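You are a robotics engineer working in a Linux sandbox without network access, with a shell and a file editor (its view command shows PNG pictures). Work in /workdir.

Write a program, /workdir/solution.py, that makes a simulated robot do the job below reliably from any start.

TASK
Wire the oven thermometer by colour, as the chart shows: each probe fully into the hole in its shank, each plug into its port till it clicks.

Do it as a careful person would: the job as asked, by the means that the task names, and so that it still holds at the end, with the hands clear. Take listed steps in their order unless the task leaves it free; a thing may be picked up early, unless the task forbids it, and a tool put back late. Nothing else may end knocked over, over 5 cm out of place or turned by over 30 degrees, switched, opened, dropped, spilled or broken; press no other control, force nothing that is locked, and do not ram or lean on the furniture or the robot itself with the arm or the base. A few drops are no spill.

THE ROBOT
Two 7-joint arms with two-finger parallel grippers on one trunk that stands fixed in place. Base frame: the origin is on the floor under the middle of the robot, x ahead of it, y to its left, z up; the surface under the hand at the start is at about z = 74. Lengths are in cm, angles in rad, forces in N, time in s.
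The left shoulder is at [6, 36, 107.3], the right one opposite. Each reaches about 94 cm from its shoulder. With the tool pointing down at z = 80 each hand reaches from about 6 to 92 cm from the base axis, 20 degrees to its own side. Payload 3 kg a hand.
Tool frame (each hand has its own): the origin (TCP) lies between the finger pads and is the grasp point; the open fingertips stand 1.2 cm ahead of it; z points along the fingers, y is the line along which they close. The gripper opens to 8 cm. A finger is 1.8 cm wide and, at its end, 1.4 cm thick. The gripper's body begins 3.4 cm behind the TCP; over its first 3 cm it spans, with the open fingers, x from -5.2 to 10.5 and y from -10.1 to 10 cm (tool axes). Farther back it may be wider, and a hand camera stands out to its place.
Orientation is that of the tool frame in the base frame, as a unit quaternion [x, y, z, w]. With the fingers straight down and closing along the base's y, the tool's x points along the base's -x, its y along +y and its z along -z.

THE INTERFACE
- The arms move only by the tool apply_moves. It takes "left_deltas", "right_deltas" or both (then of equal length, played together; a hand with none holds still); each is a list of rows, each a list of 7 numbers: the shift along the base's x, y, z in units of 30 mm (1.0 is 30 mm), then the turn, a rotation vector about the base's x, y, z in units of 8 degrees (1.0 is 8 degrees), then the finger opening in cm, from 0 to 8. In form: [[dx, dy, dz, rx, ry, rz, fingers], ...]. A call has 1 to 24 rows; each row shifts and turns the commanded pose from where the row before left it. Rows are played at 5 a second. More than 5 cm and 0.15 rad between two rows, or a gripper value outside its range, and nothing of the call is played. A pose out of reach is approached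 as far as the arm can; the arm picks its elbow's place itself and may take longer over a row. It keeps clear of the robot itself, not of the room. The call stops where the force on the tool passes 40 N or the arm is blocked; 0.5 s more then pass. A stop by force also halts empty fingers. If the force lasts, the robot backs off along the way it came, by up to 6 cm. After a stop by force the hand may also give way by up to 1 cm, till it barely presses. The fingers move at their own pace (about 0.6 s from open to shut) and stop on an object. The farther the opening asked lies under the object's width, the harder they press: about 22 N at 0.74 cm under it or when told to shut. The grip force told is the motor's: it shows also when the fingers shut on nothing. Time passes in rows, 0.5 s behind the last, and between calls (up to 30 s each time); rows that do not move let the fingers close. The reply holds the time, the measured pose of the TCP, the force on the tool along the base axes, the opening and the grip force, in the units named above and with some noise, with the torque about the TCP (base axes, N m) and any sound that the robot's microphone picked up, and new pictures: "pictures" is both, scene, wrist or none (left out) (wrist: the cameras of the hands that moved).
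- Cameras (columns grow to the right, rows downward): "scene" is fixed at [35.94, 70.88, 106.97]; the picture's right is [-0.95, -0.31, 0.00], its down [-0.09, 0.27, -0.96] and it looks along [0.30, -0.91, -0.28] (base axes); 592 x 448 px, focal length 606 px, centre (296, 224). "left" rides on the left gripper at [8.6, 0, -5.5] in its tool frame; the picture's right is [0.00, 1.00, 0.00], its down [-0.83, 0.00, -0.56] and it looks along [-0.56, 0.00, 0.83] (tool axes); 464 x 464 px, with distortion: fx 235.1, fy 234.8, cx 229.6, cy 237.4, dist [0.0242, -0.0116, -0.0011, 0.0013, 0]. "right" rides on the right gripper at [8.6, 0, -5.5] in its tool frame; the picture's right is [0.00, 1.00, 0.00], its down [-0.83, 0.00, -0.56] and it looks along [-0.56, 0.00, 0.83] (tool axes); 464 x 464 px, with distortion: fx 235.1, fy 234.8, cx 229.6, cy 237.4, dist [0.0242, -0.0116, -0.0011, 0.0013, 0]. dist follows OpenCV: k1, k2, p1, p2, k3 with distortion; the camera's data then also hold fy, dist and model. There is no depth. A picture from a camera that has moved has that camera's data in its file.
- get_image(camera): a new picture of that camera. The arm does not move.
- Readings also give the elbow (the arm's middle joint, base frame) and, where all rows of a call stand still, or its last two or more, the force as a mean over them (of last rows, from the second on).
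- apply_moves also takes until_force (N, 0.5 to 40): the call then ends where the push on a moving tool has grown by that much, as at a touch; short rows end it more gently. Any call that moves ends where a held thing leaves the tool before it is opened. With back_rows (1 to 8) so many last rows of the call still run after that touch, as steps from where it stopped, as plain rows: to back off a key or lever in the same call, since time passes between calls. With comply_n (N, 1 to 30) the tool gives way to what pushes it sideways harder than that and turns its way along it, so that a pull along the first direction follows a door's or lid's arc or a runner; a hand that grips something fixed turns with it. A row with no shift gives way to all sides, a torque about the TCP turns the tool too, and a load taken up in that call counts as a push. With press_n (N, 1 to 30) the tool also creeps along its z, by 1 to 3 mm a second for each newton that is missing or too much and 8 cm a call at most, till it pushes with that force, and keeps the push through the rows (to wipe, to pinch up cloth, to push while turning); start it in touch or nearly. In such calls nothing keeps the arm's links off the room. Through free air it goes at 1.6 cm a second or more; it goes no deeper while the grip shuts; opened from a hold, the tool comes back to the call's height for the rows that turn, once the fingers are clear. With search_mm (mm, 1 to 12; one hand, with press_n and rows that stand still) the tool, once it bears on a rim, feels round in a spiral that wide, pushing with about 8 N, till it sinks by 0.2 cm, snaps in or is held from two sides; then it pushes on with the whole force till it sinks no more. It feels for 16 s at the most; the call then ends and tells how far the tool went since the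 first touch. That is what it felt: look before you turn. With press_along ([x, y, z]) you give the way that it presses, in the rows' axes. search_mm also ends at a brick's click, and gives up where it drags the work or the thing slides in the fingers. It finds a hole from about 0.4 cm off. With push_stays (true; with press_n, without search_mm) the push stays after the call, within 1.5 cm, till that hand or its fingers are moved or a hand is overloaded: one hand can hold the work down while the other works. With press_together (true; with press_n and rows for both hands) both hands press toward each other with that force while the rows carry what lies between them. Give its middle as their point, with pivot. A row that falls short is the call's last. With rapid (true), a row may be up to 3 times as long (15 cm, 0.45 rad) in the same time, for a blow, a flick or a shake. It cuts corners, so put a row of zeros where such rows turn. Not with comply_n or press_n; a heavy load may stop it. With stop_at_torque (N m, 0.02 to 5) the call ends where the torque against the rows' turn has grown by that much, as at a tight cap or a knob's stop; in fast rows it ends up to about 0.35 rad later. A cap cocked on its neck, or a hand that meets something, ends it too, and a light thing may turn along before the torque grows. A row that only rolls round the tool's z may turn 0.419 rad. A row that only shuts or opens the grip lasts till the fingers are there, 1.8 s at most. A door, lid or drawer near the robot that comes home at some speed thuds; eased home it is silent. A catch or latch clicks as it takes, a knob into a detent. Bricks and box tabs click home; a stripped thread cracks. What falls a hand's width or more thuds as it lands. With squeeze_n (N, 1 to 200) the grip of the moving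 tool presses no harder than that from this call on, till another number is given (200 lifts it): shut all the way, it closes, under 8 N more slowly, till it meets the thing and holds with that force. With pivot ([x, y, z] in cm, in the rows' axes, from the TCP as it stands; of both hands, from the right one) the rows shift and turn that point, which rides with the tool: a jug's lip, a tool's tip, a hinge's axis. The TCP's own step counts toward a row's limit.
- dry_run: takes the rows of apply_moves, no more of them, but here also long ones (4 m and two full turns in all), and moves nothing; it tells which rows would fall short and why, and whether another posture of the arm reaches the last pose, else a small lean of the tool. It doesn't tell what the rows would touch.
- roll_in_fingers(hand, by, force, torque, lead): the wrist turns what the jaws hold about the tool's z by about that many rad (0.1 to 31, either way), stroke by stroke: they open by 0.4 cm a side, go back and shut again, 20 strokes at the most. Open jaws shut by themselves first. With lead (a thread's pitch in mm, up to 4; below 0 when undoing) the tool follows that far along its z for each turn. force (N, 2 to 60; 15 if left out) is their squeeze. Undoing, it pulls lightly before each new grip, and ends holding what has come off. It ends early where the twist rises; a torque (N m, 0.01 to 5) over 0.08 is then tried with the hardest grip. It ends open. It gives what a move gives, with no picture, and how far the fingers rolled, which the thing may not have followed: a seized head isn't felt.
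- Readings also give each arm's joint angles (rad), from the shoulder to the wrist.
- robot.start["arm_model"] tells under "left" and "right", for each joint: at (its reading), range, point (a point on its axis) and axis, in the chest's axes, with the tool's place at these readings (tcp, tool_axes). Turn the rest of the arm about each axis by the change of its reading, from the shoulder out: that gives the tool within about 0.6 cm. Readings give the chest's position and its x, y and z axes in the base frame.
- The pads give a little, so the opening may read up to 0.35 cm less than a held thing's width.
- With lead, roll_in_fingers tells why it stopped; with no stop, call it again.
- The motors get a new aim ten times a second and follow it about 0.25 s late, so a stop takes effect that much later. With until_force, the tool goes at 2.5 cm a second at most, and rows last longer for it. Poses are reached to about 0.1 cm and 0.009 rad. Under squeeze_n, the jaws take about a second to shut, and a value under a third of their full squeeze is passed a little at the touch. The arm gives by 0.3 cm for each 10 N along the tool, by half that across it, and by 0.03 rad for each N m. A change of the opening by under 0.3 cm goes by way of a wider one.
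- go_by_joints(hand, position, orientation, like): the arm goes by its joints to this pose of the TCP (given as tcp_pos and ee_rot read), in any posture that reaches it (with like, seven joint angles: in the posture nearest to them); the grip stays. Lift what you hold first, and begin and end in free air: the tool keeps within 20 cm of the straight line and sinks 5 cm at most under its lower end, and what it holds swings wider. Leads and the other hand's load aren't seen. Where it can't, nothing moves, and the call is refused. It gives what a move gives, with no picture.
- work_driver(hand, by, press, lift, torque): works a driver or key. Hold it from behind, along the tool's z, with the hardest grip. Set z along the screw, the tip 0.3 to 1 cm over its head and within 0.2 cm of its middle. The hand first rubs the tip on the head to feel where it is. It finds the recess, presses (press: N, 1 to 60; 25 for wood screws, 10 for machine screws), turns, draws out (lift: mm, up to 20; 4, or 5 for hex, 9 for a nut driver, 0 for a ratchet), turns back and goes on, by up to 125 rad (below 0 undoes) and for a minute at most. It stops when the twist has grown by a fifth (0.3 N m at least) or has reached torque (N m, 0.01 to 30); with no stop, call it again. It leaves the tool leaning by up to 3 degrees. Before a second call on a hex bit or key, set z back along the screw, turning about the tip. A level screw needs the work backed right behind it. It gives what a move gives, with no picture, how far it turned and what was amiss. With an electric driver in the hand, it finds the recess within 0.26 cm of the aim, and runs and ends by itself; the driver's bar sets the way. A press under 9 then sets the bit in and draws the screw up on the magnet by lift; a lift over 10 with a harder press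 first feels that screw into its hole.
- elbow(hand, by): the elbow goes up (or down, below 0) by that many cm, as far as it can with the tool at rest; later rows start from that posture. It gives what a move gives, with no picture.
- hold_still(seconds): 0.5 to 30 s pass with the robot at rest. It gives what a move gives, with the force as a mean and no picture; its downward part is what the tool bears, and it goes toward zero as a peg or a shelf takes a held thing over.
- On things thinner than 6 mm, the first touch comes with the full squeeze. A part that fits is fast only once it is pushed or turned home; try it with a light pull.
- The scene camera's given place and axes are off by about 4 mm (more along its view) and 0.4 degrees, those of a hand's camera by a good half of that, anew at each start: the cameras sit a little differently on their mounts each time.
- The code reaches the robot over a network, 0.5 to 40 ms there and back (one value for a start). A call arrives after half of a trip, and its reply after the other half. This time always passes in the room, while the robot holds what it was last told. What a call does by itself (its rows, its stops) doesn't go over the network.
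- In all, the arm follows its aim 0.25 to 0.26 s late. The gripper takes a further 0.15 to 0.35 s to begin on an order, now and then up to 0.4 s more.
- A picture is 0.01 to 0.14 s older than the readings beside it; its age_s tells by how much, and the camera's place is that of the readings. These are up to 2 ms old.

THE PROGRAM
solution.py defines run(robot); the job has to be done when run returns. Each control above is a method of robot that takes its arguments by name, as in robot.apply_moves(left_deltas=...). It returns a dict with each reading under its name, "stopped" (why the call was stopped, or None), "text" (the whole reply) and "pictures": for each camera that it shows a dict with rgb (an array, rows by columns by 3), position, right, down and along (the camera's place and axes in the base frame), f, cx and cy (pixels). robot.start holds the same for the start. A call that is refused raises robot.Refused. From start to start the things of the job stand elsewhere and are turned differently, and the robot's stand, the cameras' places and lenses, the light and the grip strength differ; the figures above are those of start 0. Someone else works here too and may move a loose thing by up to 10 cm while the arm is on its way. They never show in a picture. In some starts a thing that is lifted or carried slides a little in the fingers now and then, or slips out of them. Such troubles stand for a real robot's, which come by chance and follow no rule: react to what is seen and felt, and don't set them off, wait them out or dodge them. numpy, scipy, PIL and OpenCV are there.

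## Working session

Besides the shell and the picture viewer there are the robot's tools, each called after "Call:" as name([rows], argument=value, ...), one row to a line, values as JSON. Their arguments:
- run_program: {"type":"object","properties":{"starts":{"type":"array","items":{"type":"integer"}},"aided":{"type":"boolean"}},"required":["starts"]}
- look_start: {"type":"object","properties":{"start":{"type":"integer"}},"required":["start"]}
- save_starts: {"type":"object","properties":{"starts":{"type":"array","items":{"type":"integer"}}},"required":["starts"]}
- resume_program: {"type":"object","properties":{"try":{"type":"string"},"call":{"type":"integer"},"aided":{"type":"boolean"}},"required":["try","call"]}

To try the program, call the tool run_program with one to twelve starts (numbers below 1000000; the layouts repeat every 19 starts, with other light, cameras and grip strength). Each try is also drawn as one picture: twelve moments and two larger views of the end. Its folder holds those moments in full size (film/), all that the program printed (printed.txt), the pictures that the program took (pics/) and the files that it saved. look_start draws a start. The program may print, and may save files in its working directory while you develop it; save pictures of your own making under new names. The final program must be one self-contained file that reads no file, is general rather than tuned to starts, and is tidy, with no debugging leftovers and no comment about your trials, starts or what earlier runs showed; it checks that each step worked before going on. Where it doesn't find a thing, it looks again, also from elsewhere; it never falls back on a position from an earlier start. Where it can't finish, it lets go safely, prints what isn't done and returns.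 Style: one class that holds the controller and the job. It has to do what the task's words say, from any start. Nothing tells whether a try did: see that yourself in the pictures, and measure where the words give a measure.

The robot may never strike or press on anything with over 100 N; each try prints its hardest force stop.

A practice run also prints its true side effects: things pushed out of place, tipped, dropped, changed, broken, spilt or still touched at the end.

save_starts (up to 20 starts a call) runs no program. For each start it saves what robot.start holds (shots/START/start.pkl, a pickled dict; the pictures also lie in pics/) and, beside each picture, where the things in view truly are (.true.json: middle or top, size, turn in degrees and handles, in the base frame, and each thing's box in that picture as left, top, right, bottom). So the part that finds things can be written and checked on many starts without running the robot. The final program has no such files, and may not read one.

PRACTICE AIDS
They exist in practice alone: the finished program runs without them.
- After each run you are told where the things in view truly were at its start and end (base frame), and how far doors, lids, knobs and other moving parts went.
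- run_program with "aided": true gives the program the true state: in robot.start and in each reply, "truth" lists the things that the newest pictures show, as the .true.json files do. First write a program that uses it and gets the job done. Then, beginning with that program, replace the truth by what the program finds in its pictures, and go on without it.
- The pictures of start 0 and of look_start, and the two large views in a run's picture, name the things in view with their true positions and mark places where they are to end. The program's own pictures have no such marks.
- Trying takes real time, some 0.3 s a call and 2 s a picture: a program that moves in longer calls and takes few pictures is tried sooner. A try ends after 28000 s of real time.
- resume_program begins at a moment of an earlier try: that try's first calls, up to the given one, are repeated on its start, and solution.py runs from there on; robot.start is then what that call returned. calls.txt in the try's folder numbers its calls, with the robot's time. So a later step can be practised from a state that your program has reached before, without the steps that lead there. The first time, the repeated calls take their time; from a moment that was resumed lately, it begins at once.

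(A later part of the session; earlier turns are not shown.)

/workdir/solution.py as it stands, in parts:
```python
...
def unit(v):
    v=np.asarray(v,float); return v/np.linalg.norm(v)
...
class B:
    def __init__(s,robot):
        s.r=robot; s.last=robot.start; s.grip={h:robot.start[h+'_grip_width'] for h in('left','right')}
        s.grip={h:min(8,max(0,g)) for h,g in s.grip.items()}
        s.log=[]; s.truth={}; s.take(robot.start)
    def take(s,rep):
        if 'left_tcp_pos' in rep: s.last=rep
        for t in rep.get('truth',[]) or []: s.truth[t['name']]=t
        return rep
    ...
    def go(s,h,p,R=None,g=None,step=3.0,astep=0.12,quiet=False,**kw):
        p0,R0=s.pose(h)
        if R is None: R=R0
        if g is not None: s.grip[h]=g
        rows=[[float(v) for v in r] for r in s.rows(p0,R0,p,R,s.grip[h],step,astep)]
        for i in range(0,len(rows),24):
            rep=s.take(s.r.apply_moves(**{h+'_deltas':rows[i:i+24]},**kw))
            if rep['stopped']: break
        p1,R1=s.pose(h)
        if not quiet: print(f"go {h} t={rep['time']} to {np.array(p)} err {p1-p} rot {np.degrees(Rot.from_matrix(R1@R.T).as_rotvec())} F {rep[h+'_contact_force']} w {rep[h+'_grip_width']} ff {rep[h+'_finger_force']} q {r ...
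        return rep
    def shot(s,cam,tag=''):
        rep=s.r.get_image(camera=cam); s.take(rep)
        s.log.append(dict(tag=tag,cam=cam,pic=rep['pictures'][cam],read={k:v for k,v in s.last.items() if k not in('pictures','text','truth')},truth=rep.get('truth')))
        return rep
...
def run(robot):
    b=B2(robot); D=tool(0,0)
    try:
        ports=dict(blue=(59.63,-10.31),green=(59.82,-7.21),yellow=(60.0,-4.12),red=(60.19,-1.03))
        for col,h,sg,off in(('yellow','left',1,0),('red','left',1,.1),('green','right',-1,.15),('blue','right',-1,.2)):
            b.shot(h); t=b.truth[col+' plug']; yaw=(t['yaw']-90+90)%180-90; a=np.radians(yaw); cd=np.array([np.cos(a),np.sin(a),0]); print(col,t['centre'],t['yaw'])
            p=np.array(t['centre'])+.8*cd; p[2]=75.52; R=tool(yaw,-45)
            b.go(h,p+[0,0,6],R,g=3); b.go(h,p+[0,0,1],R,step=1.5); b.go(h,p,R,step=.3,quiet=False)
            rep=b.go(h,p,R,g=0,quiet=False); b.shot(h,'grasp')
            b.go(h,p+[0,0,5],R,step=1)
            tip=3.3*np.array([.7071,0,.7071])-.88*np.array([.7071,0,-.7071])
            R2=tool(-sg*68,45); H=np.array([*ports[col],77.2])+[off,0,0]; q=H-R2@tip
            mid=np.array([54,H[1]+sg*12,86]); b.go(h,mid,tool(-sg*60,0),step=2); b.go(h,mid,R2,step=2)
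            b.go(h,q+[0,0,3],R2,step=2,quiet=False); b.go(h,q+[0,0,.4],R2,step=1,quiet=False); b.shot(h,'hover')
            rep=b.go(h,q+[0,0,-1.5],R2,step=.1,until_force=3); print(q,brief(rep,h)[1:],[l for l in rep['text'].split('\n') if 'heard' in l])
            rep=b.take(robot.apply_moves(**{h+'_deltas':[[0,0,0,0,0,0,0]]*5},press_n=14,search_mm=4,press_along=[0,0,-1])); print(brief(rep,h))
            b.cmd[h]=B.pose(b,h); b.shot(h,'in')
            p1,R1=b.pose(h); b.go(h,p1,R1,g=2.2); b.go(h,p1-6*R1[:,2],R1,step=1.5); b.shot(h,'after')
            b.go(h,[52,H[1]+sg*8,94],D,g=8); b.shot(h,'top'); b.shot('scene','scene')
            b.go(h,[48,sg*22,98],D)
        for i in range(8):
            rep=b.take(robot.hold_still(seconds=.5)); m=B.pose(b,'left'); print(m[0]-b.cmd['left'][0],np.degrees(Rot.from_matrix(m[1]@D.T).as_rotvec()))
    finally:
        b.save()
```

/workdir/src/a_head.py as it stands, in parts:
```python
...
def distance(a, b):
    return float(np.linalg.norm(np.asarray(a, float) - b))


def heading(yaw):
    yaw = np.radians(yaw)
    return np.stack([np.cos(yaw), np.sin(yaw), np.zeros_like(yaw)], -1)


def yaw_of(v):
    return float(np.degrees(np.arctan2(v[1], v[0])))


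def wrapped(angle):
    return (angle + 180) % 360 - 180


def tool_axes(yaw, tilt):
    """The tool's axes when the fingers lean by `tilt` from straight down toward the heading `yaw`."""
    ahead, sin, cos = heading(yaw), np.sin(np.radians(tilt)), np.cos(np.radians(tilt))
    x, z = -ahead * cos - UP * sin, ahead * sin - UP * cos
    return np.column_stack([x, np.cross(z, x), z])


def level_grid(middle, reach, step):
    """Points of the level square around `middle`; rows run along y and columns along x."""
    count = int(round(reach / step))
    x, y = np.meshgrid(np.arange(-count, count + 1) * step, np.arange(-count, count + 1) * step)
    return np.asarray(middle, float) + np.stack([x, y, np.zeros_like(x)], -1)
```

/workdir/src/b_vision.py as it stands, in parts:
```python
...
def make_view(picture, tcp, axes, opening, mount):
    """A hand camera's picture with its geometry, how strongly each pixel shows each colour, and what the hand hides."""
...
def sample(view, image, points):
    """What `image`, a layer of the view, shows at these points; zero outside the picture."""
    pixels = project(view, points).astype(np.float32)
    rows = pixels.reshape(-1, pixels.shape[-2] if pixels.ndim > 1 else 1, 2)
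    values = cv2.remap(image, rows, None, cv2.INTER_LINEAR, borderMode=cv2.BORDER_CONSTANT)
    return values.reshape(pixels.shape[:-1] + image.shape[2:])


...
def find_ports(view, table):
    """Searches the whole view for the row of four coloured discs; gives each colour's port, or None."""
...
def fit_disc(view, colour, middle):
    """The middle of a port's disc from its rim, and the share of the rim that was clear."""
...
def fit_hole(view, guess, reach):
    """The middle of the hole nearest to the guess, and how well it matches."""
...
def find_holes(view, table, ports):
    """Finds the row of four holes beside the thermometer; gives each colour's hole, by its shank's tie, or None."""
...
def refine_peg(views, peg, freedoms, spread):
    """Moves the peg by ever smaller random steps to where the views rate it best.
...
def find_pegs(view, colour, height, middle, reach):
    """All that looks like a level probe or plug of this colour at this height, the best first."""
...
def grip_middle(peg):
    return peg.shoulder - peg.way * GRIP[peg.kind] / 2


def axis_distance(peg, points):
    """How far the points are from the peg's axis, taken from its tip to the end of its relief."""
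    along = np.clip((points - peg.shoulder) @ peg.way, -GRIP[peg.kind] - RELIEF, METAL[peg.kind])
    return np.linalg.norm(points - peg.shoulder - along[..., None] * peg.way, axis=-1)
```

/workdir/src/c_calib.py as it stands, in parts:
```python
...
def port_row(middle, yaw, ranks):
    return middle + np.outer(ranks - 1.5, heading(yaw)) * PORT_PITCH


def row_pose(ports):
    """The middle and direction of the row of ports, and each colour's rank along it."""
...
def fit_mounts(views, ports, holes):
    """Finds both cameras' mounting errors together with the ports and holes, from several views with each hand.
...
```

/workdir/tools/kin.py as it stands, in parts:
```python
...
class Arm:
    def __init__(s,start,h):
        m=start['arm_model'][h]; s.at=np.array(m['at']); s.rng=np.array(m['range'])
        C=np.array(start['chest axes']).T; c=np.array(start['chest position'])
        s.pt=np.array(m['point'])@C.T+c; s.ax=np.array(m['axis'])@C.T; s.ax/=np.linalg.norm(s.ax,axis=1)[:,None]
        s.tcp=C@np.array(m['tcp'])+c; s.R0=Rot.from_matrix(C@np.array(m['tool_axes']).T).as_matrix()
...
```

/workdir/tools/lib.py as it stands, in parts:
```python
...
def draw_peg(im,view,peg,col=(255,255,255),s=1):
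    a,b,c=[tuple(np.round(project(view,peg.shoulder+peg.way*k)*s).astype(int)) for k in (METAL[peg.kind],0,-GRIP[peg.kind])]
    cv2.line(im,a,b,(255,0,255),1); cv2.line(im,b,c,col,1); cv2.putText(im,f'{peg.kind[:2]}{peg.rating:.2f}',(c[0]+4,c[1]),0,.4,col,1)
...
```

```bash
cd /workdir && cat > src/d_job.py <<'EOF'

# ----------------------------------------------------------------------------------------------------- the hand

def box_points(xs, ys, zs):
    return np.array(list(itertools.product(xs, ys, zs)), float)


def finger_points(opening):
    parts = [box_points((-wide, 0, wide), side * (opening / 2 + np.array([0, thick / 2, thick])), [z])
             for side in (-1, 1) for wide, thick, z in ((0.9, 1.45, 1.2), (0.9, 1.5, -0.4), (1.1, 2.1, -1.9))]
    return np.vstack(parts)


BODY_POINTS = np.vstack([
    box_points((-1.9, 0, 1.9), np.linspace(-10.1, 10.1, 25), [-3.4]),
    box_points((-2.7, 2.7), np.linspace(-10.1, 10.1, 25), [-5.0]),
    box_points((-3.2, 3.2), np.linspace(-10.1, 10.1, 21), (-7.0, -9.0)),
    box_points((-5.2, -4), (-1.5, 0, 1.5), (-4.5, -6.3, -8.1)),
    *(box_points([x], (-2.1, -0.7, 0.7, 2.1), [z]) for x, z in ((9.6, -4.9), (11, -6.9), (7.6, -6.2), (5.5, -7))),
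    *(heading(np.arange(0, 360, 20.0)) * 6 - UP * z for z in (12, 15, 18, 21, 24, 27))])


def box_distance(points, middle, back, half):
    """Signed distance to a level box whose first axis lies along `back`."""
    local = np.abs((points - middle) @ np.column_stack([back, np.cross(UP, back), UP])) - half
    return np.linalg.norm(np.maximum(local, 0), axis=-1) + np.minimum(local.max(-1), 0)


def segment_distance(points, start, end):
    span = end - start
    share = np.clip((points - start) @ span / (span @ span + 1e-9), 0, 1)
    return np.linalg.norm(points - start - share[..., None] * span, axis=-1)


# ------------------------------------------------------------------------------------------------------- the job

class Wiring:
    LEAN = 45
    OPEN = 2.5
    TAKE_BEHIND = {"probe": 3.0, "plug": 1.9}
    MAP_STEP = 0.25

    def __init__(self, robot):
        self.robot = robot
        self.reading = robot.start
        self.opening = {hand: 8.0 for hand in HANDS}
        self.yaw = {hand: 0.0 for hand in HANDS}
        self.mount = {hand: np.zeros(6) for hand in HANDS}
        self.table = 74.0
        self.ports = self.holes = None
        self.seated = set()
        self.lying = {}
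        self.map_grid = self.clutter = self.cords = None

    # ------------------------------------------------------------------------------------------------ moving

    def tcp(self, hand):
        return np.array(self.reading[hand + "_tcp_pos"], float)

    def axes(self, hand):
        return Rotation.from_quat(self.reading[hand + "_ee_rot"]).as_matrix()

    def pose(self, hand):
        """The TCP's place, its yaw (counted on past half a turn) and its tilt."""
        axes = self.axes(hand)
        yaw = self.yaw[hand] + wrapped(yaw_of(axes[:, 1]) - 90 - self.yaw[hand])
        return self.tcp(hand), yaw, float(np.degrees(np.arctan2(axes[:, 2] @ heading(yaw), -axes[2, 2])))

    def rows(self, hand, poses, step, turn):
        """Rows that lead from where the hand is through these poses."""
        last, place, axes = self.pose(hand), self.tcp(hand), self.axes(hand)
        rows = []
        for pose in poses:
            angle = np.hypot(pose[1] - last[1], pose[2] - last[2])
            count = int(np.ceil(max(distance(pose[0], last[0]) / step, angle / turn, 1)))
            for share in np.arange(1, count + 1) / count:
                next_place, yaw, tilt = (a + share * (b - a) for a, b in zip(last, pose))
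                next_axes = tool_axes(yaw, tilt)
                turn_by = Rotation.from_matrix(next_axes @ axes.T).as_rotvec(degrees=True)
                rows.append([float(v) for v in (*(next_place - place) / 3, *turn_by / 8, self.opening[hand])])
                place, axes = next_place, next_axes
            last = pose
        return rows

    def send(self, hand, rows, **options):
        self.reading = self.robot.apply_moves(**{hand + "_deltas": rows}, **options)
        self.yaw[hand] = self.pose(hand)[1]
        return self.reading

    def rest(self, hand, count=1, **options):
        return self.send(hand, [[0.0] * 6 + [float(self.opening[hand])]] * count, **options)

    def move(self, hand, *poses, step=2.6, turn=7.0, **options):
        """Goes through the poses; tells whether the hand arrived."""
        rows = self.rows(hand, poses, step, turn)
        for first in range(0, len(rows), 22):
            if self.send(hand, rows[first:first + 22], **options)["stopped"]:
                dev("stopped", hand, poses[-1], self.tcp(hand), self.reading["stopped"][:110])  # DEV
                return False
        place, yaw, tilt = self.pose(hand)
        if not (distance(place, poses[-1][0]) < 0.6 and np.hypot(yaw - poses[-1][1], tilt - poses[-1][2]) < 4):  # DEV
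            dev("short", hand, poses[-1], self.pose(hand), self.reading[hand + "_joint angles"])  # DEV
        return distance(place, poses[-1][0]) < 0.6 and np.hypot(yaw - poses[-1][1], tilt - poses[-1][2]) < 4

    def shift(self, hand, by, **options):
        place, yaw, tilt = self.pose(hand)
        return self.move(hand, (place + by, yaw, tilt), **options)

    def grip(self, hand, opening):
        self.opening[hand] = opening
        return self.rest(hand, 2)[hand + "_grip_width"]

    def high(self, pose):
        """The pose raised to the height at which the hand and what it holds pass over everything."""
        return np.array([*pose[0][:2], max(pose[0][2], self.table + 17.5)]), pose[1], pose[2]

    def way_to(self, hand, pose):
        return [self.high(self.pose(hand)), self.high(pose), pose]

    def travel(self, hand, pose, **options):
        return self.move(hand, *self.way_to(hand, pose), **options)

    def reaches(self, hand, poses):
        for step in (10, 20, 40):
            rows = self.rows(hand, poses, step, 3 * step)
            if len(rows) <= 24:
                break
        try:
            text = self.robot.dry_run(**{hand + "_deltas": rows})["text"]
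        except self.robot.Refused:
            return False
        if "every row is in reach" not in text:  # DEV
            dev("unreached", hand, poses[-1], text[:230])  # DEV
        return "every row is in reach" in text

    def within_arm(self, hand, pose):
        """A quick test of whether the arm is long enough for the pose."""
        shoulder = np.array(self.robot.start["chest position"]) + [6, 36 * SIDE[hand], 0]
        axes = tool_axes(pose[1], pose[2])
        wrist = pose[0] - 20.7 * axes[:, 2]
        back = shoulder - wrist
        level = back - axes[:, 2] * (back @ axes[:, 2])
        return 36 < np.linalg.norm(back - 8.8 * unit(level)) < 70

    def park(self, hand):
        """Takes the hand out of the other's way, with the arm in the posture it had at the start."""
        middle = self.row()[0] if self.ports else np.array([58.0, 0, 0])
        place = np.array([52, middle[1] + 30 * SIDE[hand], self.table + 27])
        self.travel(hand, (place, 0, 0))
        home = self.robot.start[hand + "_joint angles"]
        if np.abs(np.subtract(self.reading[hand + "_joint angles"], home)).max() > 1.3:
            dev("posture", hand, self.reading[hand + "_joint angles"])  # DEV
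            try:
                self.reading = self.robot.go_by_joints(hand=hand, position=[float(v) for v in place],
                                                       orientation=[0.0, 1.0, 0.0, 0.0], like=list(home))
                self.yaw[hand] = 0.0
            except self.robot.Refused:
                pass

    # ----------------------------------------------------------------------------------------------- looking

    def look(self, hand):
        reply = self.rest(hand, pictures="wrist")
        dev_view(self, hand, reply)  # DEV
        return make_view(reply["pictures"][hand], self.tcp(hand), self.axes(hand), reply[hand + "_grip_width"],
                         self.mount[hand])

    @staticmethod
    def view_pose(target, yaw, tilt, away):
        """The pose in which the camera has the target a little above the picture's middle, this far away."""
        axes = tool_axes(yaw, tilt)
        sight = axes @ CAMERA_AXES @ unit([0, -0.12, 1])
        return target - sight * away - axes @ CAMERA_PLACE, yaw, tilt

    def look_at(self, hand, target, yaw, tilt, away):
        self.travel(hand, self.view_pose(target, yaw, tilt, away))
        return self.look(hand)

    def row(self):
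        """The middle of the row of ports, and the level direction from the thermometer's display toward it."""
        middle, yaw, _ = row_pose(self.ports)
        return middle, heading(yaw - 90)

    def tin(self):
        """The middle of the row of holes, and the level direction from the holes toward the bones."""
        middle, yaw, _ = row_pose(self.holes)
        return middle, heading(yaw - 90)

    def socket(self, colour, kind):
        return (self.holes if kind == "probe" else self.ports)[colour]

    def find_thermometer(self):
        for hand in HANDS:
            view = make_view(self.robot.start["pictures"][hand], self.tcp(hand), self.axes(hand), 8, self.mount[hand])
            self.ports = self.ports or find_ports(view, self.table)
        for hand in HANDS:
            for x, y in ((60, 8), (48, 16), (66, 22)):
                if not self.ports:
                    view = self.look_at(hand, np.array([x, y * SIDE[hand], self.table]), 0, -15, 32)
                    self.ports = find_ports(view, self.table)
            self.park(hand)
        return bool(self.ports)

    def calibrate(self):
        """Looks at ports and holes from several sides with both hands, to place them and the cameras exactly."""
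        views = {hand: [] for hand in HANDS}
        holes = None
        for hand in HANDS:
            for yaw, tilt, away in ((0, -12, 21), (-70, -34, 22), (-100, 0, 20), (-40, 15, 19), (30, 10, 21),
                                    (55, -35, 22)):
                middle, back = self.row()
                view = self.look_at(hand, middle + back * (2 if tilt < -20 else 5), yaw * SIDE[hand], tilt, away)
                views[hand].append(view)
                if not holes:
                    self.ports = find_ports(view, self.table) or self.ports
                    holes = find_holes(view, self.table, self.ports)
            self.park(hand)
        fit = holes and fit_mounts(views, self.ports, holes)
        if fit:
            self.mount, self.ports, self.holes = fit
            self.table = self.row()[0][2] - PORT_HEIGHT
            dev_calibrated(self)  # DEV
        return bool(fit)

    def update_sockets(self, view):
        """Places the ports and the free holes anew from a view from above; tells whether all were seen."""
        ports = find_ports(view, self.table) or self.ports
        fits = [fit_disc(view, colour, ports[colour]) for colour in COLOURS]
        clear = np.array([quality > 0.5 for _, quality in fits])
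        if clear.sum() >= 2:
            _, _, ranks = row_pose(ports)
            design = np.column_stack([np.ones(4), ranks - 1.5])
            weight = np.array([quality ** 4 for _, quality in fits]) * clear
            middle, way = np.linalg.lstsq(design * weight[:, None],
                                          np.array([place for place, _ in fits]) * weight[:, None], rcond=None)[0]
            self.ports = dict(zip(COLOURS, port_row(middle, yaw_of(way), ranks)))
        seen = clear.sum() >= 2
        for colour in COLOURS:
            if (colour, "probe") not in self.seated:
                place, quality = fit_hole(view, self.holes[colour], 1.8)
                seen = seen and quality > 0.55
                if quality > 0.55:
                    self.holes[colour] = place
        return seen

    def check_sockets(self, hand):
        for yaw, away in ((0, 22), (-35, 24), (30, 30)):
            middle, back = self.row()
            view = self.look_at(hand, middle + back * 4, yaw * SIDE[hand], -14, away)
            if self.update_sockets(view):
                return True
        return False

    def update_map(self, view):
        """Notes where the view shows something other than the bare table: bulky clutter, and cords or pegs."""
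        if self.map_grid is None:
            self.map_grid = level_grid([*self.row()[0][:2], self.table + 0.3], 60, self.MAP_STEP)
            self.clutter, self.cords = np.zeros((2, *self.map_grid.shape[:2]), bool)
        grid = self.map_grid
        seen = (sample(view, view.seen, grid) > 0.99) & (unit(view.eye - grid)[..., 2] > 0.55)
        warmth = cv2.GaussianBlur(sample(view, view.warmth, grid), (0, 0), 1.5)
        tint = np.max([sample(view, view.tint[colour], grid) for colour in COLOURS], 0)
        foreign = seen & ((warmth < 0.25 * np.median(warmth[seen])) | (tint > 0.5))
        bulky = cv2.morphologyEx(foreign.astype(np.uint8), cv2.MORPH_OPEN, np.ones((10, 10), np.uint8)) > 0
        thin = cv2.morphologyEx(tint, cv2.MORPH_TOPHAT, np.ones((9, 9), np.uint8)) > 0.14
        self.clutter[seen], self.cords[seen] = bulky[seen], thin[seen]
        self.clutter &= self.known_distance(grid + UP) > 5.5
        self.clutter_gap, self.cord_gap = (cv2.distanceTransform((~mask).astype(np.uint8), cv2.DIST_L2, 5) * self.MAP_STEP
                                           for mask in (self.clutter, self.cords))

    def on_map(self, layer, points):
        cells = np.clip(np.round((points - self.map_grid[0, 0]) / self.MAP_STEP).astype(int), 0, len(layer) - 1)
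        return layer[cells[..., 1], cells[..., 0]]

    def look_alikes(self, colour):
        """Places of things in this colour that are no lying pegs."""
        places = [self.ports[colour], self.holes[colour] + self.tin()[1] * TIE_DISTANCE + UP * (TIE_HEIGHT - HOLE_HEIGHT)]
        return places + [self.socket(colour, kind) + UP * height for kind in KINDS if (colour, kind) in self.seated
                         for height in (1, GRIP[kind] - 0.5)]

    def note_pegs(self, view, middle, mistaken):
        """Notes the loose pegs that the view shows."""
        for key, peg in list(self.lying.items()):
            if sample(view, view.seen, peg.shoulder + np.outer([1, -5], peg.way)).min() > 0.5:
                del self.lying[key]
        hole_middle, back = self.tin()
        for colour in COLOURS:
            if all((colour, kind) in self.seated for kind in KINDS):
                continue
            for peg in find_pegs(view, colour, self.table + RADIUS, middle, 32):
                place, key = grip_middle(peg), (colour, peg.kind)
                if (key in self.seated or (place - hole_middle) @ back > 14
                        or any(segment_distance(other, view.eye, place) < 1.5 for other in self.look_alikes(colour))
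                        or any(distance(other[:2], place[:2]) < 2 for other in mistaken)
                        or sample(view, view.seen, peg.shoulder + np.outer([0.5, -GRIP[peg.kind] - 0.5], peg.way)).min() < 0.5):
                    continue
                peg.rating -= 0.25 * (self.on_map(self.clutter_gap, place) < 1) + 0.2 * (self.known_distance(place) < 0.5)
                if peg.rating > (self.lying[key].rating if key in self.lying else 0.42):
                    self.lying[key] = peg

    def search(self, hand, colour, kind, mistaken):
        """Looks over the table for the peg, first on the hand's own side, then farther afield."""
        for x, y in ((1, 20), (-10, 14), (12, 17), (3, 0), (0, 34), (0, -18)):
            middle = np.array([self.row()[0][0] + x, self.tin()[0][1] + y * SIDE[hand], self.table])
            looker = hand if y >= 0 else other_hand(hand)
            if looker != hand:
                self.park(hand)
            self.opening[looker] = 8.0
            view = self.look_at(looker, middle, 0, -22, 29)
            if looker != hand:
                self.park(looker)
            self.update_map(view)
            self.lying.pop((colour, kind), None)
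            self.note_pegs(view, middle, mistaken)
            dev_map(self, view)  # DEV
            if (colour, kind) in self.lying:
                return self.lying[colour, kind]
        return None

    def look_closely(self, hand, peg):
        """Places the peg exactly from two near views, whether it lies flat or not; None where it isn't there."""
        middle = grip_middle(peg)
        views = [self.look_at(hand, middle, 0, tilt, away) for tilt, away in ((-34, 21), (0, 20))]
        still = np.zeros(3)
        found = []
        for height in self.table + RADIUS + np.array([0, 1, 2.1, 3.2, 4.5, 6]):
            for guess in find_pegs(views[0], peg.colour, height, middle, 6)[:2]:
                free = [(axis, still) for axis in np.eye(3)] + [(still, UP * 0.5), (still, np.cross(UP, guess.way) * 0.6)]
                found += [refine_peg(views, SimpleNamespace(**{**vars(guess), "kind": kind}), free, 0.45) for kind in KINDS]
        best = max((one for one in found if one.kind == peg.kind), key=lambda one: one.rating, default=None)
        if best is None or best.rating < 0.5 or any(
                one.rating > best.rating + 0.05 and axis_distance(best, grip_middle(one)) < 0.8 for one in found):
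            return None, views[0]
        return best, views[0]

    def refit_flat(self, view, peg):
        """Places the peg anew, taken to lie flat on the table near where it was."""
        way = unit(peg.way * [1, 1, 0])
        flat = SimpleNamespace(**{**vars(peg), "way": way, "shoulder": np.array([*peg.shoulder[:2], self.table + RADIUS])})
        still = np.zeros(3)
        return refine_peg([view], flat, [((1, 0, 0), still), ((0, 1, 0), still), (still, UP * 0.5)], 0.25)

    @staticmethod
    def crowding(view, peg, spots, wide):
        """For spots along the peg's axis: how plainly a cord or another peg shows between pads this wide apart."""
        side = unit(np.cross(UP, peg.way))
        along = np.asarray(spots, float)[:, None, None] + np.linspace(-1.05, 1.05, 15)[:, None]
        across = np.linspace(-wide / 2, wide / 2, 23)
        points = peg.shoulder + along[..., None] * peg.way + across[:, None] * side
        bulk = np.where((along < 0.5) & (along > -GRIP[peg.kind] - 0.6), RADIUS + 0.3, 0.55)
        own = np.abs(across) < np.where(along < -GRIP[peg.kind] - RELIEF, wide, bulk)
        shown = [(sample(view, view.tint[colour], points) - np.median(view.tint[colour])) * ~(own & (colour == peg.colour))
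                 for colour in COLOURS]
        return np.sort(np.max(shown, 0).reshape(len(along), -1))[:, -6]

    # ---------------------------------------------------------------------------------------------- planning

    def known_distance(self, points):
        """Distance to the thermometer, the tin's rim, the shanks, the standing pegs and the chart behind the tin."""
        middle, back = self.row()
        gaps = [box_distance(points, middle - back * 1.7 - UP * 1.6, back, [3.75, 6.75, 1.6])]
        middle, back = self.tin()
        height = points[..., 2] - self.table
        outline = box_distance(points * [1, 1, 0], middle * [1, 1, 0] + back * 2.8, back, [8.6, 14.3, 50])
        gaps.append(np.hypot(outline, np.maximum(height - 2.6, 0)) - 0.3)
        for hole in self.holes.values():
            core = hole - UP * 2.75
            gaps += [segment_distance(points, core - back * 0.9, core + back * 2.5) - 2.75,
                     segment_distance(points, core, core + back * 9) - 1.4]
        for colour, kind in self.seated:
            foot = self.socket(colour, kind)
            gaps.append(segment_distance(points, foot, foot + UP * (GRIP[kind] + RELIEF)) - RADIUS)
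        gaps.append(np.maximum(13.5 + 0.15 * height - (points - middle) @ back,
                               np.abs((points - middle) @ np.cross(UP, back)) - 23))
        return np.min(gaps, 0)

    def clearance(self, pose, opening, apart_from, clutter=True):
        """The least gap between the hand and all that stands or lies on the table, but for one peg."""
        points = pose[0] + np.vstack([finger_points(opening), BODY_POINTS]) @ tool_axes(pose[1], pose[2]).T
        gap = self.known_distance(points).min()
        if clutter:
            over = np.maximum(points[:, 2] - self.table - 3.3, 0)
            gap = min(gap, np.hypot(self.on_map(self.clutter_gap, points), over).min())
        for key, peg in self.lying.items():
            if key != apart_from:
                gap = min(gap, axis_distance(peg, points).min() - RADIUS + 0.3)
        return gap

    def take_pose(self, peg):
        """The leaning pose in which the flat peg is taken to be set in."""
        place = peg.shoulder - peg.way * self.TAKE_BEHIND[peg.kind]
        return np.array([*place[:2], self.table + 1.57]), yaw_of(-peg.way), -self.LEAN

    def can_take(self, hand, peg, room):
        pose = self.take_pose(peg)
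        return (-95 < pose[1] * SIDE[hand] < 60 and self.within_arm(hand, self.high(pose)) and self.within_arm(hand, pose)
                and self.clearance(pose, self.OPEN, (peg.colour, peg.kind)) > room)

    def free_places(self, hand, mover, peg):
        """Poses in which the peg would lie clear of everything and well for `hand`; those handiest for `mover` first."""
        hole = self.holes[peg.colour]
        middle = self.row()[0]
        tail = peg.shoulder - peg.way * (GRIP[peg.kind] + RELIEF)
        others = [grip_middle(other) for key, other in self.lying.items() if key != (peg.colour, peg.kind)]
        pad = box_points(np.arange(-GRIP[peg.kind] - 2, METAL[peg.kind] + 0.5, 0.8), (-1.2, 0, 1.2), [0])
        options = []
        for x, y, yaw in itertools.product(np.arange(-26, 8, 1.5), np.arange(-8, 34, 1.5), (-40, -20, 0, 20)):
            way = -heading(yaw * SIDE[hand])
            shoulder = np.array([middle[0] + x, middle[1] + y * SIDE[hand], self.table + RADIUS])
            rear = shoulder - way * (GRIP[peg.kind] + RELIEF)
            cost = 0.15 * distance(shoulder, peg.shoulder) + 3 * (1 - unit(shoulder - tail) @ way) + abs(yaw) / 40
            cost += sum(4 * max(0, 1 - segment_distance(other, tail, rear) / 3) for other in others)
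            if distance(shoulder, peg.shoulder) > 4 and (peg.kind == "probe" or distance(rear, hole) < 31):
                options.append((cost, SimpleNamespace(**{**vars(peg), "shoulder": shoulder, "way": way})))
        for room in (1.3, 0.6):
            for _, place in sorted(options, key=lambda option: option[0]):
                points = place.shoulder + pad @ np.array([place.way, np.cross(UP, place.way), UP])
                if (min(self.on_map(self.cord_gap, points).min(), self.on_map(self.clutter_gap, points).min()) > room - 0.4
                        and self.within_arm(mover, (place.shoulder, 0, 0)) and self.can_take(hand, place, room)):
                    yield place

    # ---------------------------------------------------------------------------------------------- handling

    def lower(self, hand, pose, force=4.0):
        """Goes the last way down to the pose, gently; gives how far above it the hand ended."""
        place, yaw, tilt = pose
        if self.tcp(hand)[2] > place[2] + 1.6:
            self.move(hand, (place + UP * 1.2, yaw, tilt), step=0.5, until_force=force + 2)
        if self.tcp(hand)[2] < place[2] + 1.6:
            self.move(hand, pose, step=0.2, until_force=force)
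        return self.tcp(hand)[2] - place[2]

    def back_away(self, hand):
        """Opens the fingers a little and rises."""
        if self.opening[hand] < self.OPEN:
            self.grip(hand, self.OPEN)
        self.move(hand, self.high(self.pose(hand)), step=1.5)

    def relocate(self, hand, peg, view):
        """Pinches the peg from above where no cord crosses it and lays it down in a free place."""
        key = (peg.colour, peg.kind)
        side = (peg.shoulder[1] - self.row()[0][1]) * SIDE[hand]
        mover = hand if side > -8 else other_hand(hand)
        spots = np.concatenate([np.arange(-GRIP[peg.kind] + 0.1, 0, 0.3), np.arange(1.1, METAL[peg.kind] + 0.1, 0.3)])
        crowding = self.crowding(view, peg, spots, 2.2)
        near = np.array([np.max(crowding * np.exp(-np.abs(spots - spot) / 1.5)) for spot in spots])
        costs = 4 * (crowding > 0.25) + 2 * near + 0.15 * np.abs(spots + GRIP[peg.kind] / 2) + 0.6 * (spots > 0)
        options = []
        for (spot, cost), half_turns, tilt in itertools.product(zip(spots, costs), (0, -1, 1, -2), (0, 20, -20)):
            place = peg.shoulder + peg.way * spot
            reach = 1.2 * np.cos(np.radians(tilt)) + 0.9 * abs(np.sin(np.radians(tilt)))
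            place[2] = max(place[2] - 0.36 - abs(tilt) / 120, self.table + 0.1) + reach
            pose = place, yaw_of(-peg.way) + 180 * half_turns, tilt
            if -185 < pose[1] < 85 and self.within_arm(mover, pose):
                gap = self.clearance(pose, 2.2, key, clutter=False)
                options.append((cost + abs(pose[1]) / 120 + abs(tilt) / 30 + 6 * max(0, 0.7 - gap), spot, pose))
        places = list(itertools.islice(self.free_places(hand, mover, peg), 6))
        plan = None
        for _, spot, pose in sorted(options, key=lambda option: option[0])[:8]:
            for place in places[:2]:
                yaw = pose[1] + wrapped(yaw_of(place.way) - yaw_of(peg.way))
                yaw += 360 * ((yaw < -200) - (yaw > 160))
                down = place.shoulder + place.way * spot + UP * (pose[0] - peg.shoulder - peg.way * spot)[2], yaw, pose[2]
                if plan is None and yaw < 85 and self.reaches(mover, [*self.way_to(mover, pose), self.high(pose),
                                                                       self.high(down), down]):
                    plan = spot, pose, down
        dev("relocate", key, "crowding", crowding.round(1), "plan", plan, len(options), len(places))  # DEV
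        if plan is None:
            return False
        spot, pose, down = plan
        if mover != hand:
            self.park(hand)
        self.opening[mover] = 2.2
        self.travel(mover, (pose[0] + UP * 5, *pose[1:]))
        done = False
        still = np.zeros(3)
        seen = refine_peg([self.look(mover)], peg, [((1, 0, 0), still), ((0, 1, 0), still)], 0.2)
        if seen.rating > 0.4 and distance(seen.shoulder, peg.shoulder) < 0.8 and self.lower(mover, pose) < 0.3:
            width = self.grip(mover, 0.0)
            dev("pinched", width, seen.rating, seen.shoulder - peg.shoulder)  # DEV
            lift = max(4.0, self.table + 9 - pose[0][2])
            over = [(pose[0] + UP * lift, *pose[1:]), (np.array([*down[0][:2], pose[0][2] + lift]), *down[1:])]
            path = [tuple(a + share * (b - a) for a, b in zip(*over)) for share in np.linspace(0, 1, 8)]
            if min(self.clearance(step, 4, key, clutter=False) for step in path) < 1.5:
                over = [self.high(step) for step in over]
            if width > 0.12:
                self.move(mover, over[0], step=1.2)
                self.move(mover, over[1], (down[0] + UP * 3, *down[1:]), step=1.8)
                self.look(mover)  # DEV
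                done = self.lower(mover, (down[0] + UP * 0.08, *down[1:]), 3.0) < 3
        self.back_away(mover)
        if mover != hand:
            self.park(mover)
        return done

    def take(self, hand, peg):
        """Takes the flat peg with the leaning hand; gives how it lies in the tool frame, or None."""
        pose = self.take_pose(peg)
        self.opening[hand] = self.OPEN
        self.travel(hand, (pose[0] + UP * 4, *pose[1:]))
        peg = self.refit_flat(self.look(hand), peg)
        dev("over", peg.rating, peg.shoulder, dev_error(peg))  # DEV
        if peg.rating > 0.55 and self.can_take(hand, peg, 0.2) and self.lower(hand, self.take_pose(peg)) < 0.25:
            width = self.grip(hand, 0.0)
            peg = self.refit_flat(self.look(hand), peg)
            held = SimpleNamespace(**{**vars(peg), "shoulder": (peg.shoulder - self.tcp(hand)) @ self.axes(hand),
                                      "way": peg.way @ self.axes(hand)})
            dev("took", width, peg.rating, held.shoulder, held.way, dev_error(peg))  # DEV
            if 1.0 < width < 1.4 and peg.rating > 0.5 and abs(held.shoulder[1]) < 0.25 and abs(held.way[1]) < 0.08:
                held.shoulder[1] = 0
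                held.way = unit(held.way * [1, 0, 1])
                return held
        self.back_away(hand)
        return None

    def fetch(self, hand, colour, kind):
        """Finds the peg, frees it if need be and takes it; gives how it lies in the tool frame, or None."""
        mistaken = []
        for _ in range(7):
            peg = self.search(hand, colour, kind, mistaken)
            if peg is None:
                return None
            looker = hand if (peg.shoulder[1] - self.row()[0][1]) * SIDE[hand] > -8 else other_hand(hand)
            if looker != hand:
                self.park(hand)
            rough = peg
            peg, view = self.look_closely(looker, rough)
            if looker != hand:
                self.park(looker)
            if peg is None:
                dev("mistaken", colour, kind, rough.shoulder, rough.rating)  # DEV
                mistaken.append(grip_middle(rough))
                continue
            self.lying[colour, kind] = peg
            behind = self.TAKE_BEHIND[kind]
            crowding = self.crowding(view, peg, [-behind + 0.4, -behind - 1.3], 2.9).max()
            flat = abs(peg.way[2]) < 0.07 and abs(grip_middle(peg)[2] - self.table - RADIUS) < 0.2
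            handy = self.can_take(hand, peg, 0.5)
            dev("found", colour, kind, rough.rating, peg.rating, peg.shoulder, peg.way, dev_error(peg), "crowding", crowding, "flat", flat, "handy", handy)  # DEV
            if flat and handy and crowding < 0.25 and self.reaches(hand, self.way_to(hand, self.take_pose(peg))):
                held = self.take(hand, peg)
                if held:
                    return held
            else:
                self.relocate(hand, peg, view)
        return None

    def over_socket(self, held, yaw, height):
        """The pose that holds the peg upright with its tip this high over its socket."""
        tilt = float(np.degrees(np.arctan2(held.way[0], held.way[2])))
        tip = held.shoulder + held.way * METAL[held.kind]
        return self.socket(held.colour, held.kind) + UP * height - tool_axes(yaw, tilt) @ tip, yaw, tilt

    def approach(self, hand, held):
        """The way from the hand's own side to 4 cm over the socket, with the roomiest heading that the arm can take."""
        best = {"probe": -45, "plug": -62}[held.kind]
        options = []
        for yaw in np.arange(-95, 30, 6) * SIDE[hand]:
            seat = self.over_socket(held, yaw, -METAL[held.kind])
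            body = seat[0] + BODY_POINTS @ tool_axes(*seat[1:]).T
            options.append((abs(yaw * SIDE[hand] - best) / 40 - 2 * min(self.known_distance(body).min(), 1.0), yaw, seat))
        for _, yaw, seat in sorted(options, key=lambda option: option[0])[:10]:
            hover = self.over_socket(held, yaw, 4)
            lane = self.high((hover[0] - heading(yaw) * 7, yaw, hover[2]))
            path = [self.high(self.pose(hand)), lane, hover]
            if self.reaches(hand, [*path, seat]):
                return path
        return None

    def refit_held(self, hand, view, held):
        """How the peg lies in the fingers now."""
        tcp, axes = self.tcp(hand), self.axes(hand)
        peg = SimpleNamespace(**{**vars(held), "shoulder": tcp + axes @ held.shoulder, "way": axes @ held.way})
        peg = refine_peg([view], peg, [(peg.way, np.zeros(3))], 0.3)
        dev("held", peg.rating, ((peg.shoulder - tcp) @ axes - held.shoulder) @ held.way, dev_error(peg), self.reading[hand + "_grip_width"])  # DEV
        return SimpleNamespace(**{**vars(peg), "shoulder": (peg.shoulder - tcp) @ axes, "way": peg.way @ axes})

    def set_in(self, hand, held):
        """Carries the held peg to its socket and presses it home; tells whether it snapped in."""
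        colour, kind = held.colour, held.kind
        self.shift(hand, UP * 4, step=1.0)
        path = self.approach(hand, held)
        if path is None or not self.move(hand, *path, step=2.2):
            return False
        yaw = path[-1][1]
        view = self.look(hand)
        now = self.refit_held(hand, view, held)
        place, quality = fit_hole(view, self.holes[colour], 1.0) if kind == "probe" else fit_disc(view, colour, self.ports[colour])
        dev("socket", quality, place - self.socket(colour, kind), "yaw", yaw)  # DEV
        self.move(hand, self.over_socket(held, yaw, 0.5), step=0.5, until_force=4)
        self.move(hand, self.over_socket(held, yaw, 0.35))
        self.move(hand, self.over_socket(held, yaw, -METAL[kind]), step=0.15, until_force=3)
        heard = self.reading["text"]
        seat = self.over_socket(held, yaw, -METAL[kind])[0]
        dev("met", self.tcp(hand) - seat + UP * -METAL[kind])  # DEV
        if "snap" not in heard:
            on_rim = self.tcp(hand)[2] - seat[2] > METAL[kind] - (0.8 if kind == "probe" else 0.28)
            search = {"search_mm": 4} if on_rim else {}
            heard = self.rest(hand, 5, press_n=13, press_along=[0, 0, -1], **search)["text"]
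            dev("pressed", on_rim, self.tcp(hand) - seat, self.reading[hand + "_contact_force"], [line for line in heard.split("\n") if "heard" in line or "since" in line])  # DEV
        return "snap" in heard

    def let_go(self, hand):
        """Leaves the seated peg backward along the fingers."""
        self.grip(hand, 2.3)
        self.shift(hand, -6 * self.axes(hand)[:, 2], step=1.2)
        self.look(hand)  # DEV

    def connect(self, hand, colour, kind):
        self.check_sockets(hand)
        held = self.fetch(hand, colour, kind)
        if held is None:
            return False
        del self.lying[colour, kind]
        done = self.set_in(hand, held)
        if done:
            self.seated.add((colour, kind))
            self.let_go(hand)
        else:
            self.shift(hand, UP * 5, step=1.0)
            self.travel(hand, (np.array([self.row()[0][0] - 12, self.row()[0][1] + 15 * SIDE[hand], self.table + 3]), 0, -45))
            self.back_away(hand)
        return done

    def work(self):
        if not (self.find_thermometer() and any(self.calibrate() for _ in range(3))):
            print("Not done: the thermometer and the shanks were not found; nothing was wired.")
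            return
        for kind in KINDS:
            order = sorted(COLOURS, key=lambda colour: self.socket(colour, kind)[1])
            for hand, colours in (("left", order[2:]), ("right", order[1::-1])):
                for colour in colours:
                    for _ in range(3):
                        if self.connect(hand, colour, kind):
                            break
                self.park(hand)
        print("Seated:", len(self.seated))


def other_hand(hand):
    return HANDS[1 - HANDS.index(hand)]


def run(robot):
    Wiring(robot).work()
EOF
cat > tools/dev.py <<'EOF'


# ======================================================================== development only
import pickle, time, traceback, sys
np.set_printoptions(precision=2, suppress=True, linewidth=220)
DEV = SimpleNamespace(log=[], truth={}, calls=0, job=None, out=None, maps=0)
def _fmt(a):
    if isinstance(a, (float, np.floating)): return f"{a:.2f}"
    if isinstance(a, (tuple, list)): return "(" + " ".join(_fmt(x) for x in a) + ")"
    return str(a)
def dev(*a):
    t = DEV.job.reading["time"] if DEV.job else 0
    DEV.out.write(f"[{DEV.calls} {t:.0f}s] " + " ".join(_fmt(x) for x in a) + "\n"); DEV.out.flush()
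def dev_view(job, hand, reply):
    DEV.log.append(dict(call=DEV.calls, tag=sys._getframe(2).f_code.co_name + "<" + sys._getframe(3).f_code.co_name, cam=hand, pic=reply["pictures"][hand], truth=reply.get("truth"),
                        read={k: v for k, v in reply.items() if k not in ("pictures", "text", "truth")}, mount=job.mount[hand].copy(),
                        table=job.table, ports=job.ports and dict(job.ports), holes=job.holes and dict(job.holes), seated=set(job.seated)))
def dev_error(peg):
    t = DEV.truth.get(peg.colour + " " + peg.kind)
    if t is None: return ""
    c = peg.shoulder - peg.way * (0.7 if peg.kind == "probe" else 1.1)
    return f"err{c - t['centre']} tilt{t['tilt']} yaw{t['yaw']}"
def dev_calibrated(job):
    dev("calibrated table", job.table, job.row()[0], np.array(list(job.holes.values())).ravel())
def dev_map(job, view):
    im = np.ascontiguousarray(sample(view, view.rgb, job.map_grid)[..., ::-1].astype(np.uint8))
    im[job.clutter] = im[job.clutter] // 2 + np.array([100, 0, 100], np.uint8); im[job.cords] = im[job.cords] // 2 + 120
    for p in job.lying.values():
        a, b = [tuple(((p.shoulder + p.way * k - job.map_grid[0, 0])[:2] / job.MAP_STEP).astype(int)) for k in (METAL[p.kind], -GRIP[p.kind])]
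        cv2.line(im, a, b, (0, 0, 0), 1)
    cv2.imwrite(f"map_{DEV.calls:03d}.jpg", im)
class Spy:
    def __init__(s, robot): s._r = robot
    def __getattr__(s, name):
        f = getattr(s._r, name)
        if name in ("start", "Refused"): return f
        def call(**kw):
            DEV.calls += 1
            rep = f(**kw)
            if rep.get("truth") is not None and rep.get("pictures"): DEV.truth = {t["name"]: t for t in rep["truth"]}
            heard = [l for l in rep["text"].split("\n") if "heard" in l]
            if heard and "snap" not in heard[0]: dev("HEARD", heard)
            return rep
        return call
def run(robot):
    DEV.out = open("dev.txt", "w")
    DEV.job = job = Wiring(Spy(robot))
    try:
        job.work()
    except Exception:
        traceback.print_exc(); DEV.out.write(traceback.format_exc())
    finally:
        dev("end cpu", time.process_time())
        pickle.dump(DEV.log, open("log.pkl", "wb"))
EOF
cat > tools/build.sh <<'EOF'
#!/bin/bash
# build.sh dev | final
cd /workdir
if [ "$1" = final ]; then cat src/[a-d]_*.py | grep -v '# DEV$' > solution.py; else cat src/[a-d]_*.py tools/dev.py > solution.py; fi
python3 -m py_compile solution.py && wc -l solution.py
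EOF
chmod +x tools/build.sh; tools/build.sh dev; python3 -m pyflakes solution.py 2>/dev/null | head
```

```text
1087 solution.py
```

Call:
run_program(starts=[8], aided=true)

```text
start 8: the program ran to its end; ended at 3361 s after 1866 calls; force stops 0; side effects: probe unit tipped; raw shank green tipped; raw shank blue tipped; picture: runs/006_start8/film.png
truly, at the start (base frame, cm): red probe lead middle [59.7, 35.0, 74.2]; red plug middle [44.9, 33.8, 74.6], turned 116.0 degrees; red probe middle [48.1, 30.9, 74.6], turned 116.0 degrees; yellow probe lead middle [61.7, 22.7, 74.2]; yellow plug middle [47.0, 22.5, 74.6], turned 98.0 degrees; yellow probe middle [49.1, 18.8, 74.6], turned 98.0 degrees; green probe lead middle [57.0, -14.0, 74.2]; green plug middle [43.9, -7.4, 74.6], turned 88.0 degrees; green probe middle [45.4, -11.4, 74.6], turned 88.0 degrees; blue probe lead middle [57.4, -29.8, 74.2]; blue plug middle [44.6, -22.4, 74.6], turned 67.0 degrees; blue probe middle [44.5, -26.7, 74.6], turned 67.0 degrees; red tomato half middle [53.5, 45.3, 75.7], turned 90.0 degrees; yellow tomato half middle [60.1, 45.3, 75.7], turned 90.0 degrees; red-tied lamb shank middle [67.6, 10.8, 77.2], turned 1.0 degrees; blue-tied lamb shank middle [68.0, -9.6, 77.2], turned 1.0 degrees
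truly, at the end (base frame, cm): red probe lead middle [60.2, 17.5, 77.3]; red plug middle [42.3, 18.3, 74.8], turned 84.0 degrees; red probe middle [64.7, 12.0, 80.6], turned 32.0 degrees; yellow probe lead middle [54.2, 12.1, 77.9]; yellow plug middle [36.3, 18.0, 76.2], turned -156.0 degrees; yellow probe middle [64.6, 3.9, 80.6], turned 45.0 degrees; green probe lead middle [48.3, -16.4, 75.0]; green plug middle [45.0, -7.8, 74.7], turned 132.0 degrees; green probe middle [38.4, -9.1, 75.5], turned 127.0 degrees; blue probe lead middle [42.4, -5.9, 76.3]; blue plug middle [41.4, -12.4, 74.7], turned -66.0 degrees; blue probe middle [30.0, 8.4, 75.5], turned -144.0 degrees; red tomato half middle [53.5, 45.3, 75.7], turned 90.0 degrees; yellow tomato half middle [60.1, 45.3, 75.7], turned 90.0 degrees; goat cheese round middle [66.8, 45.3, 75.7], turned -120.0 degrees; slate board middle [63.5, 48.7, 74.3], turned -90.0 degrees
Seated: 2
```

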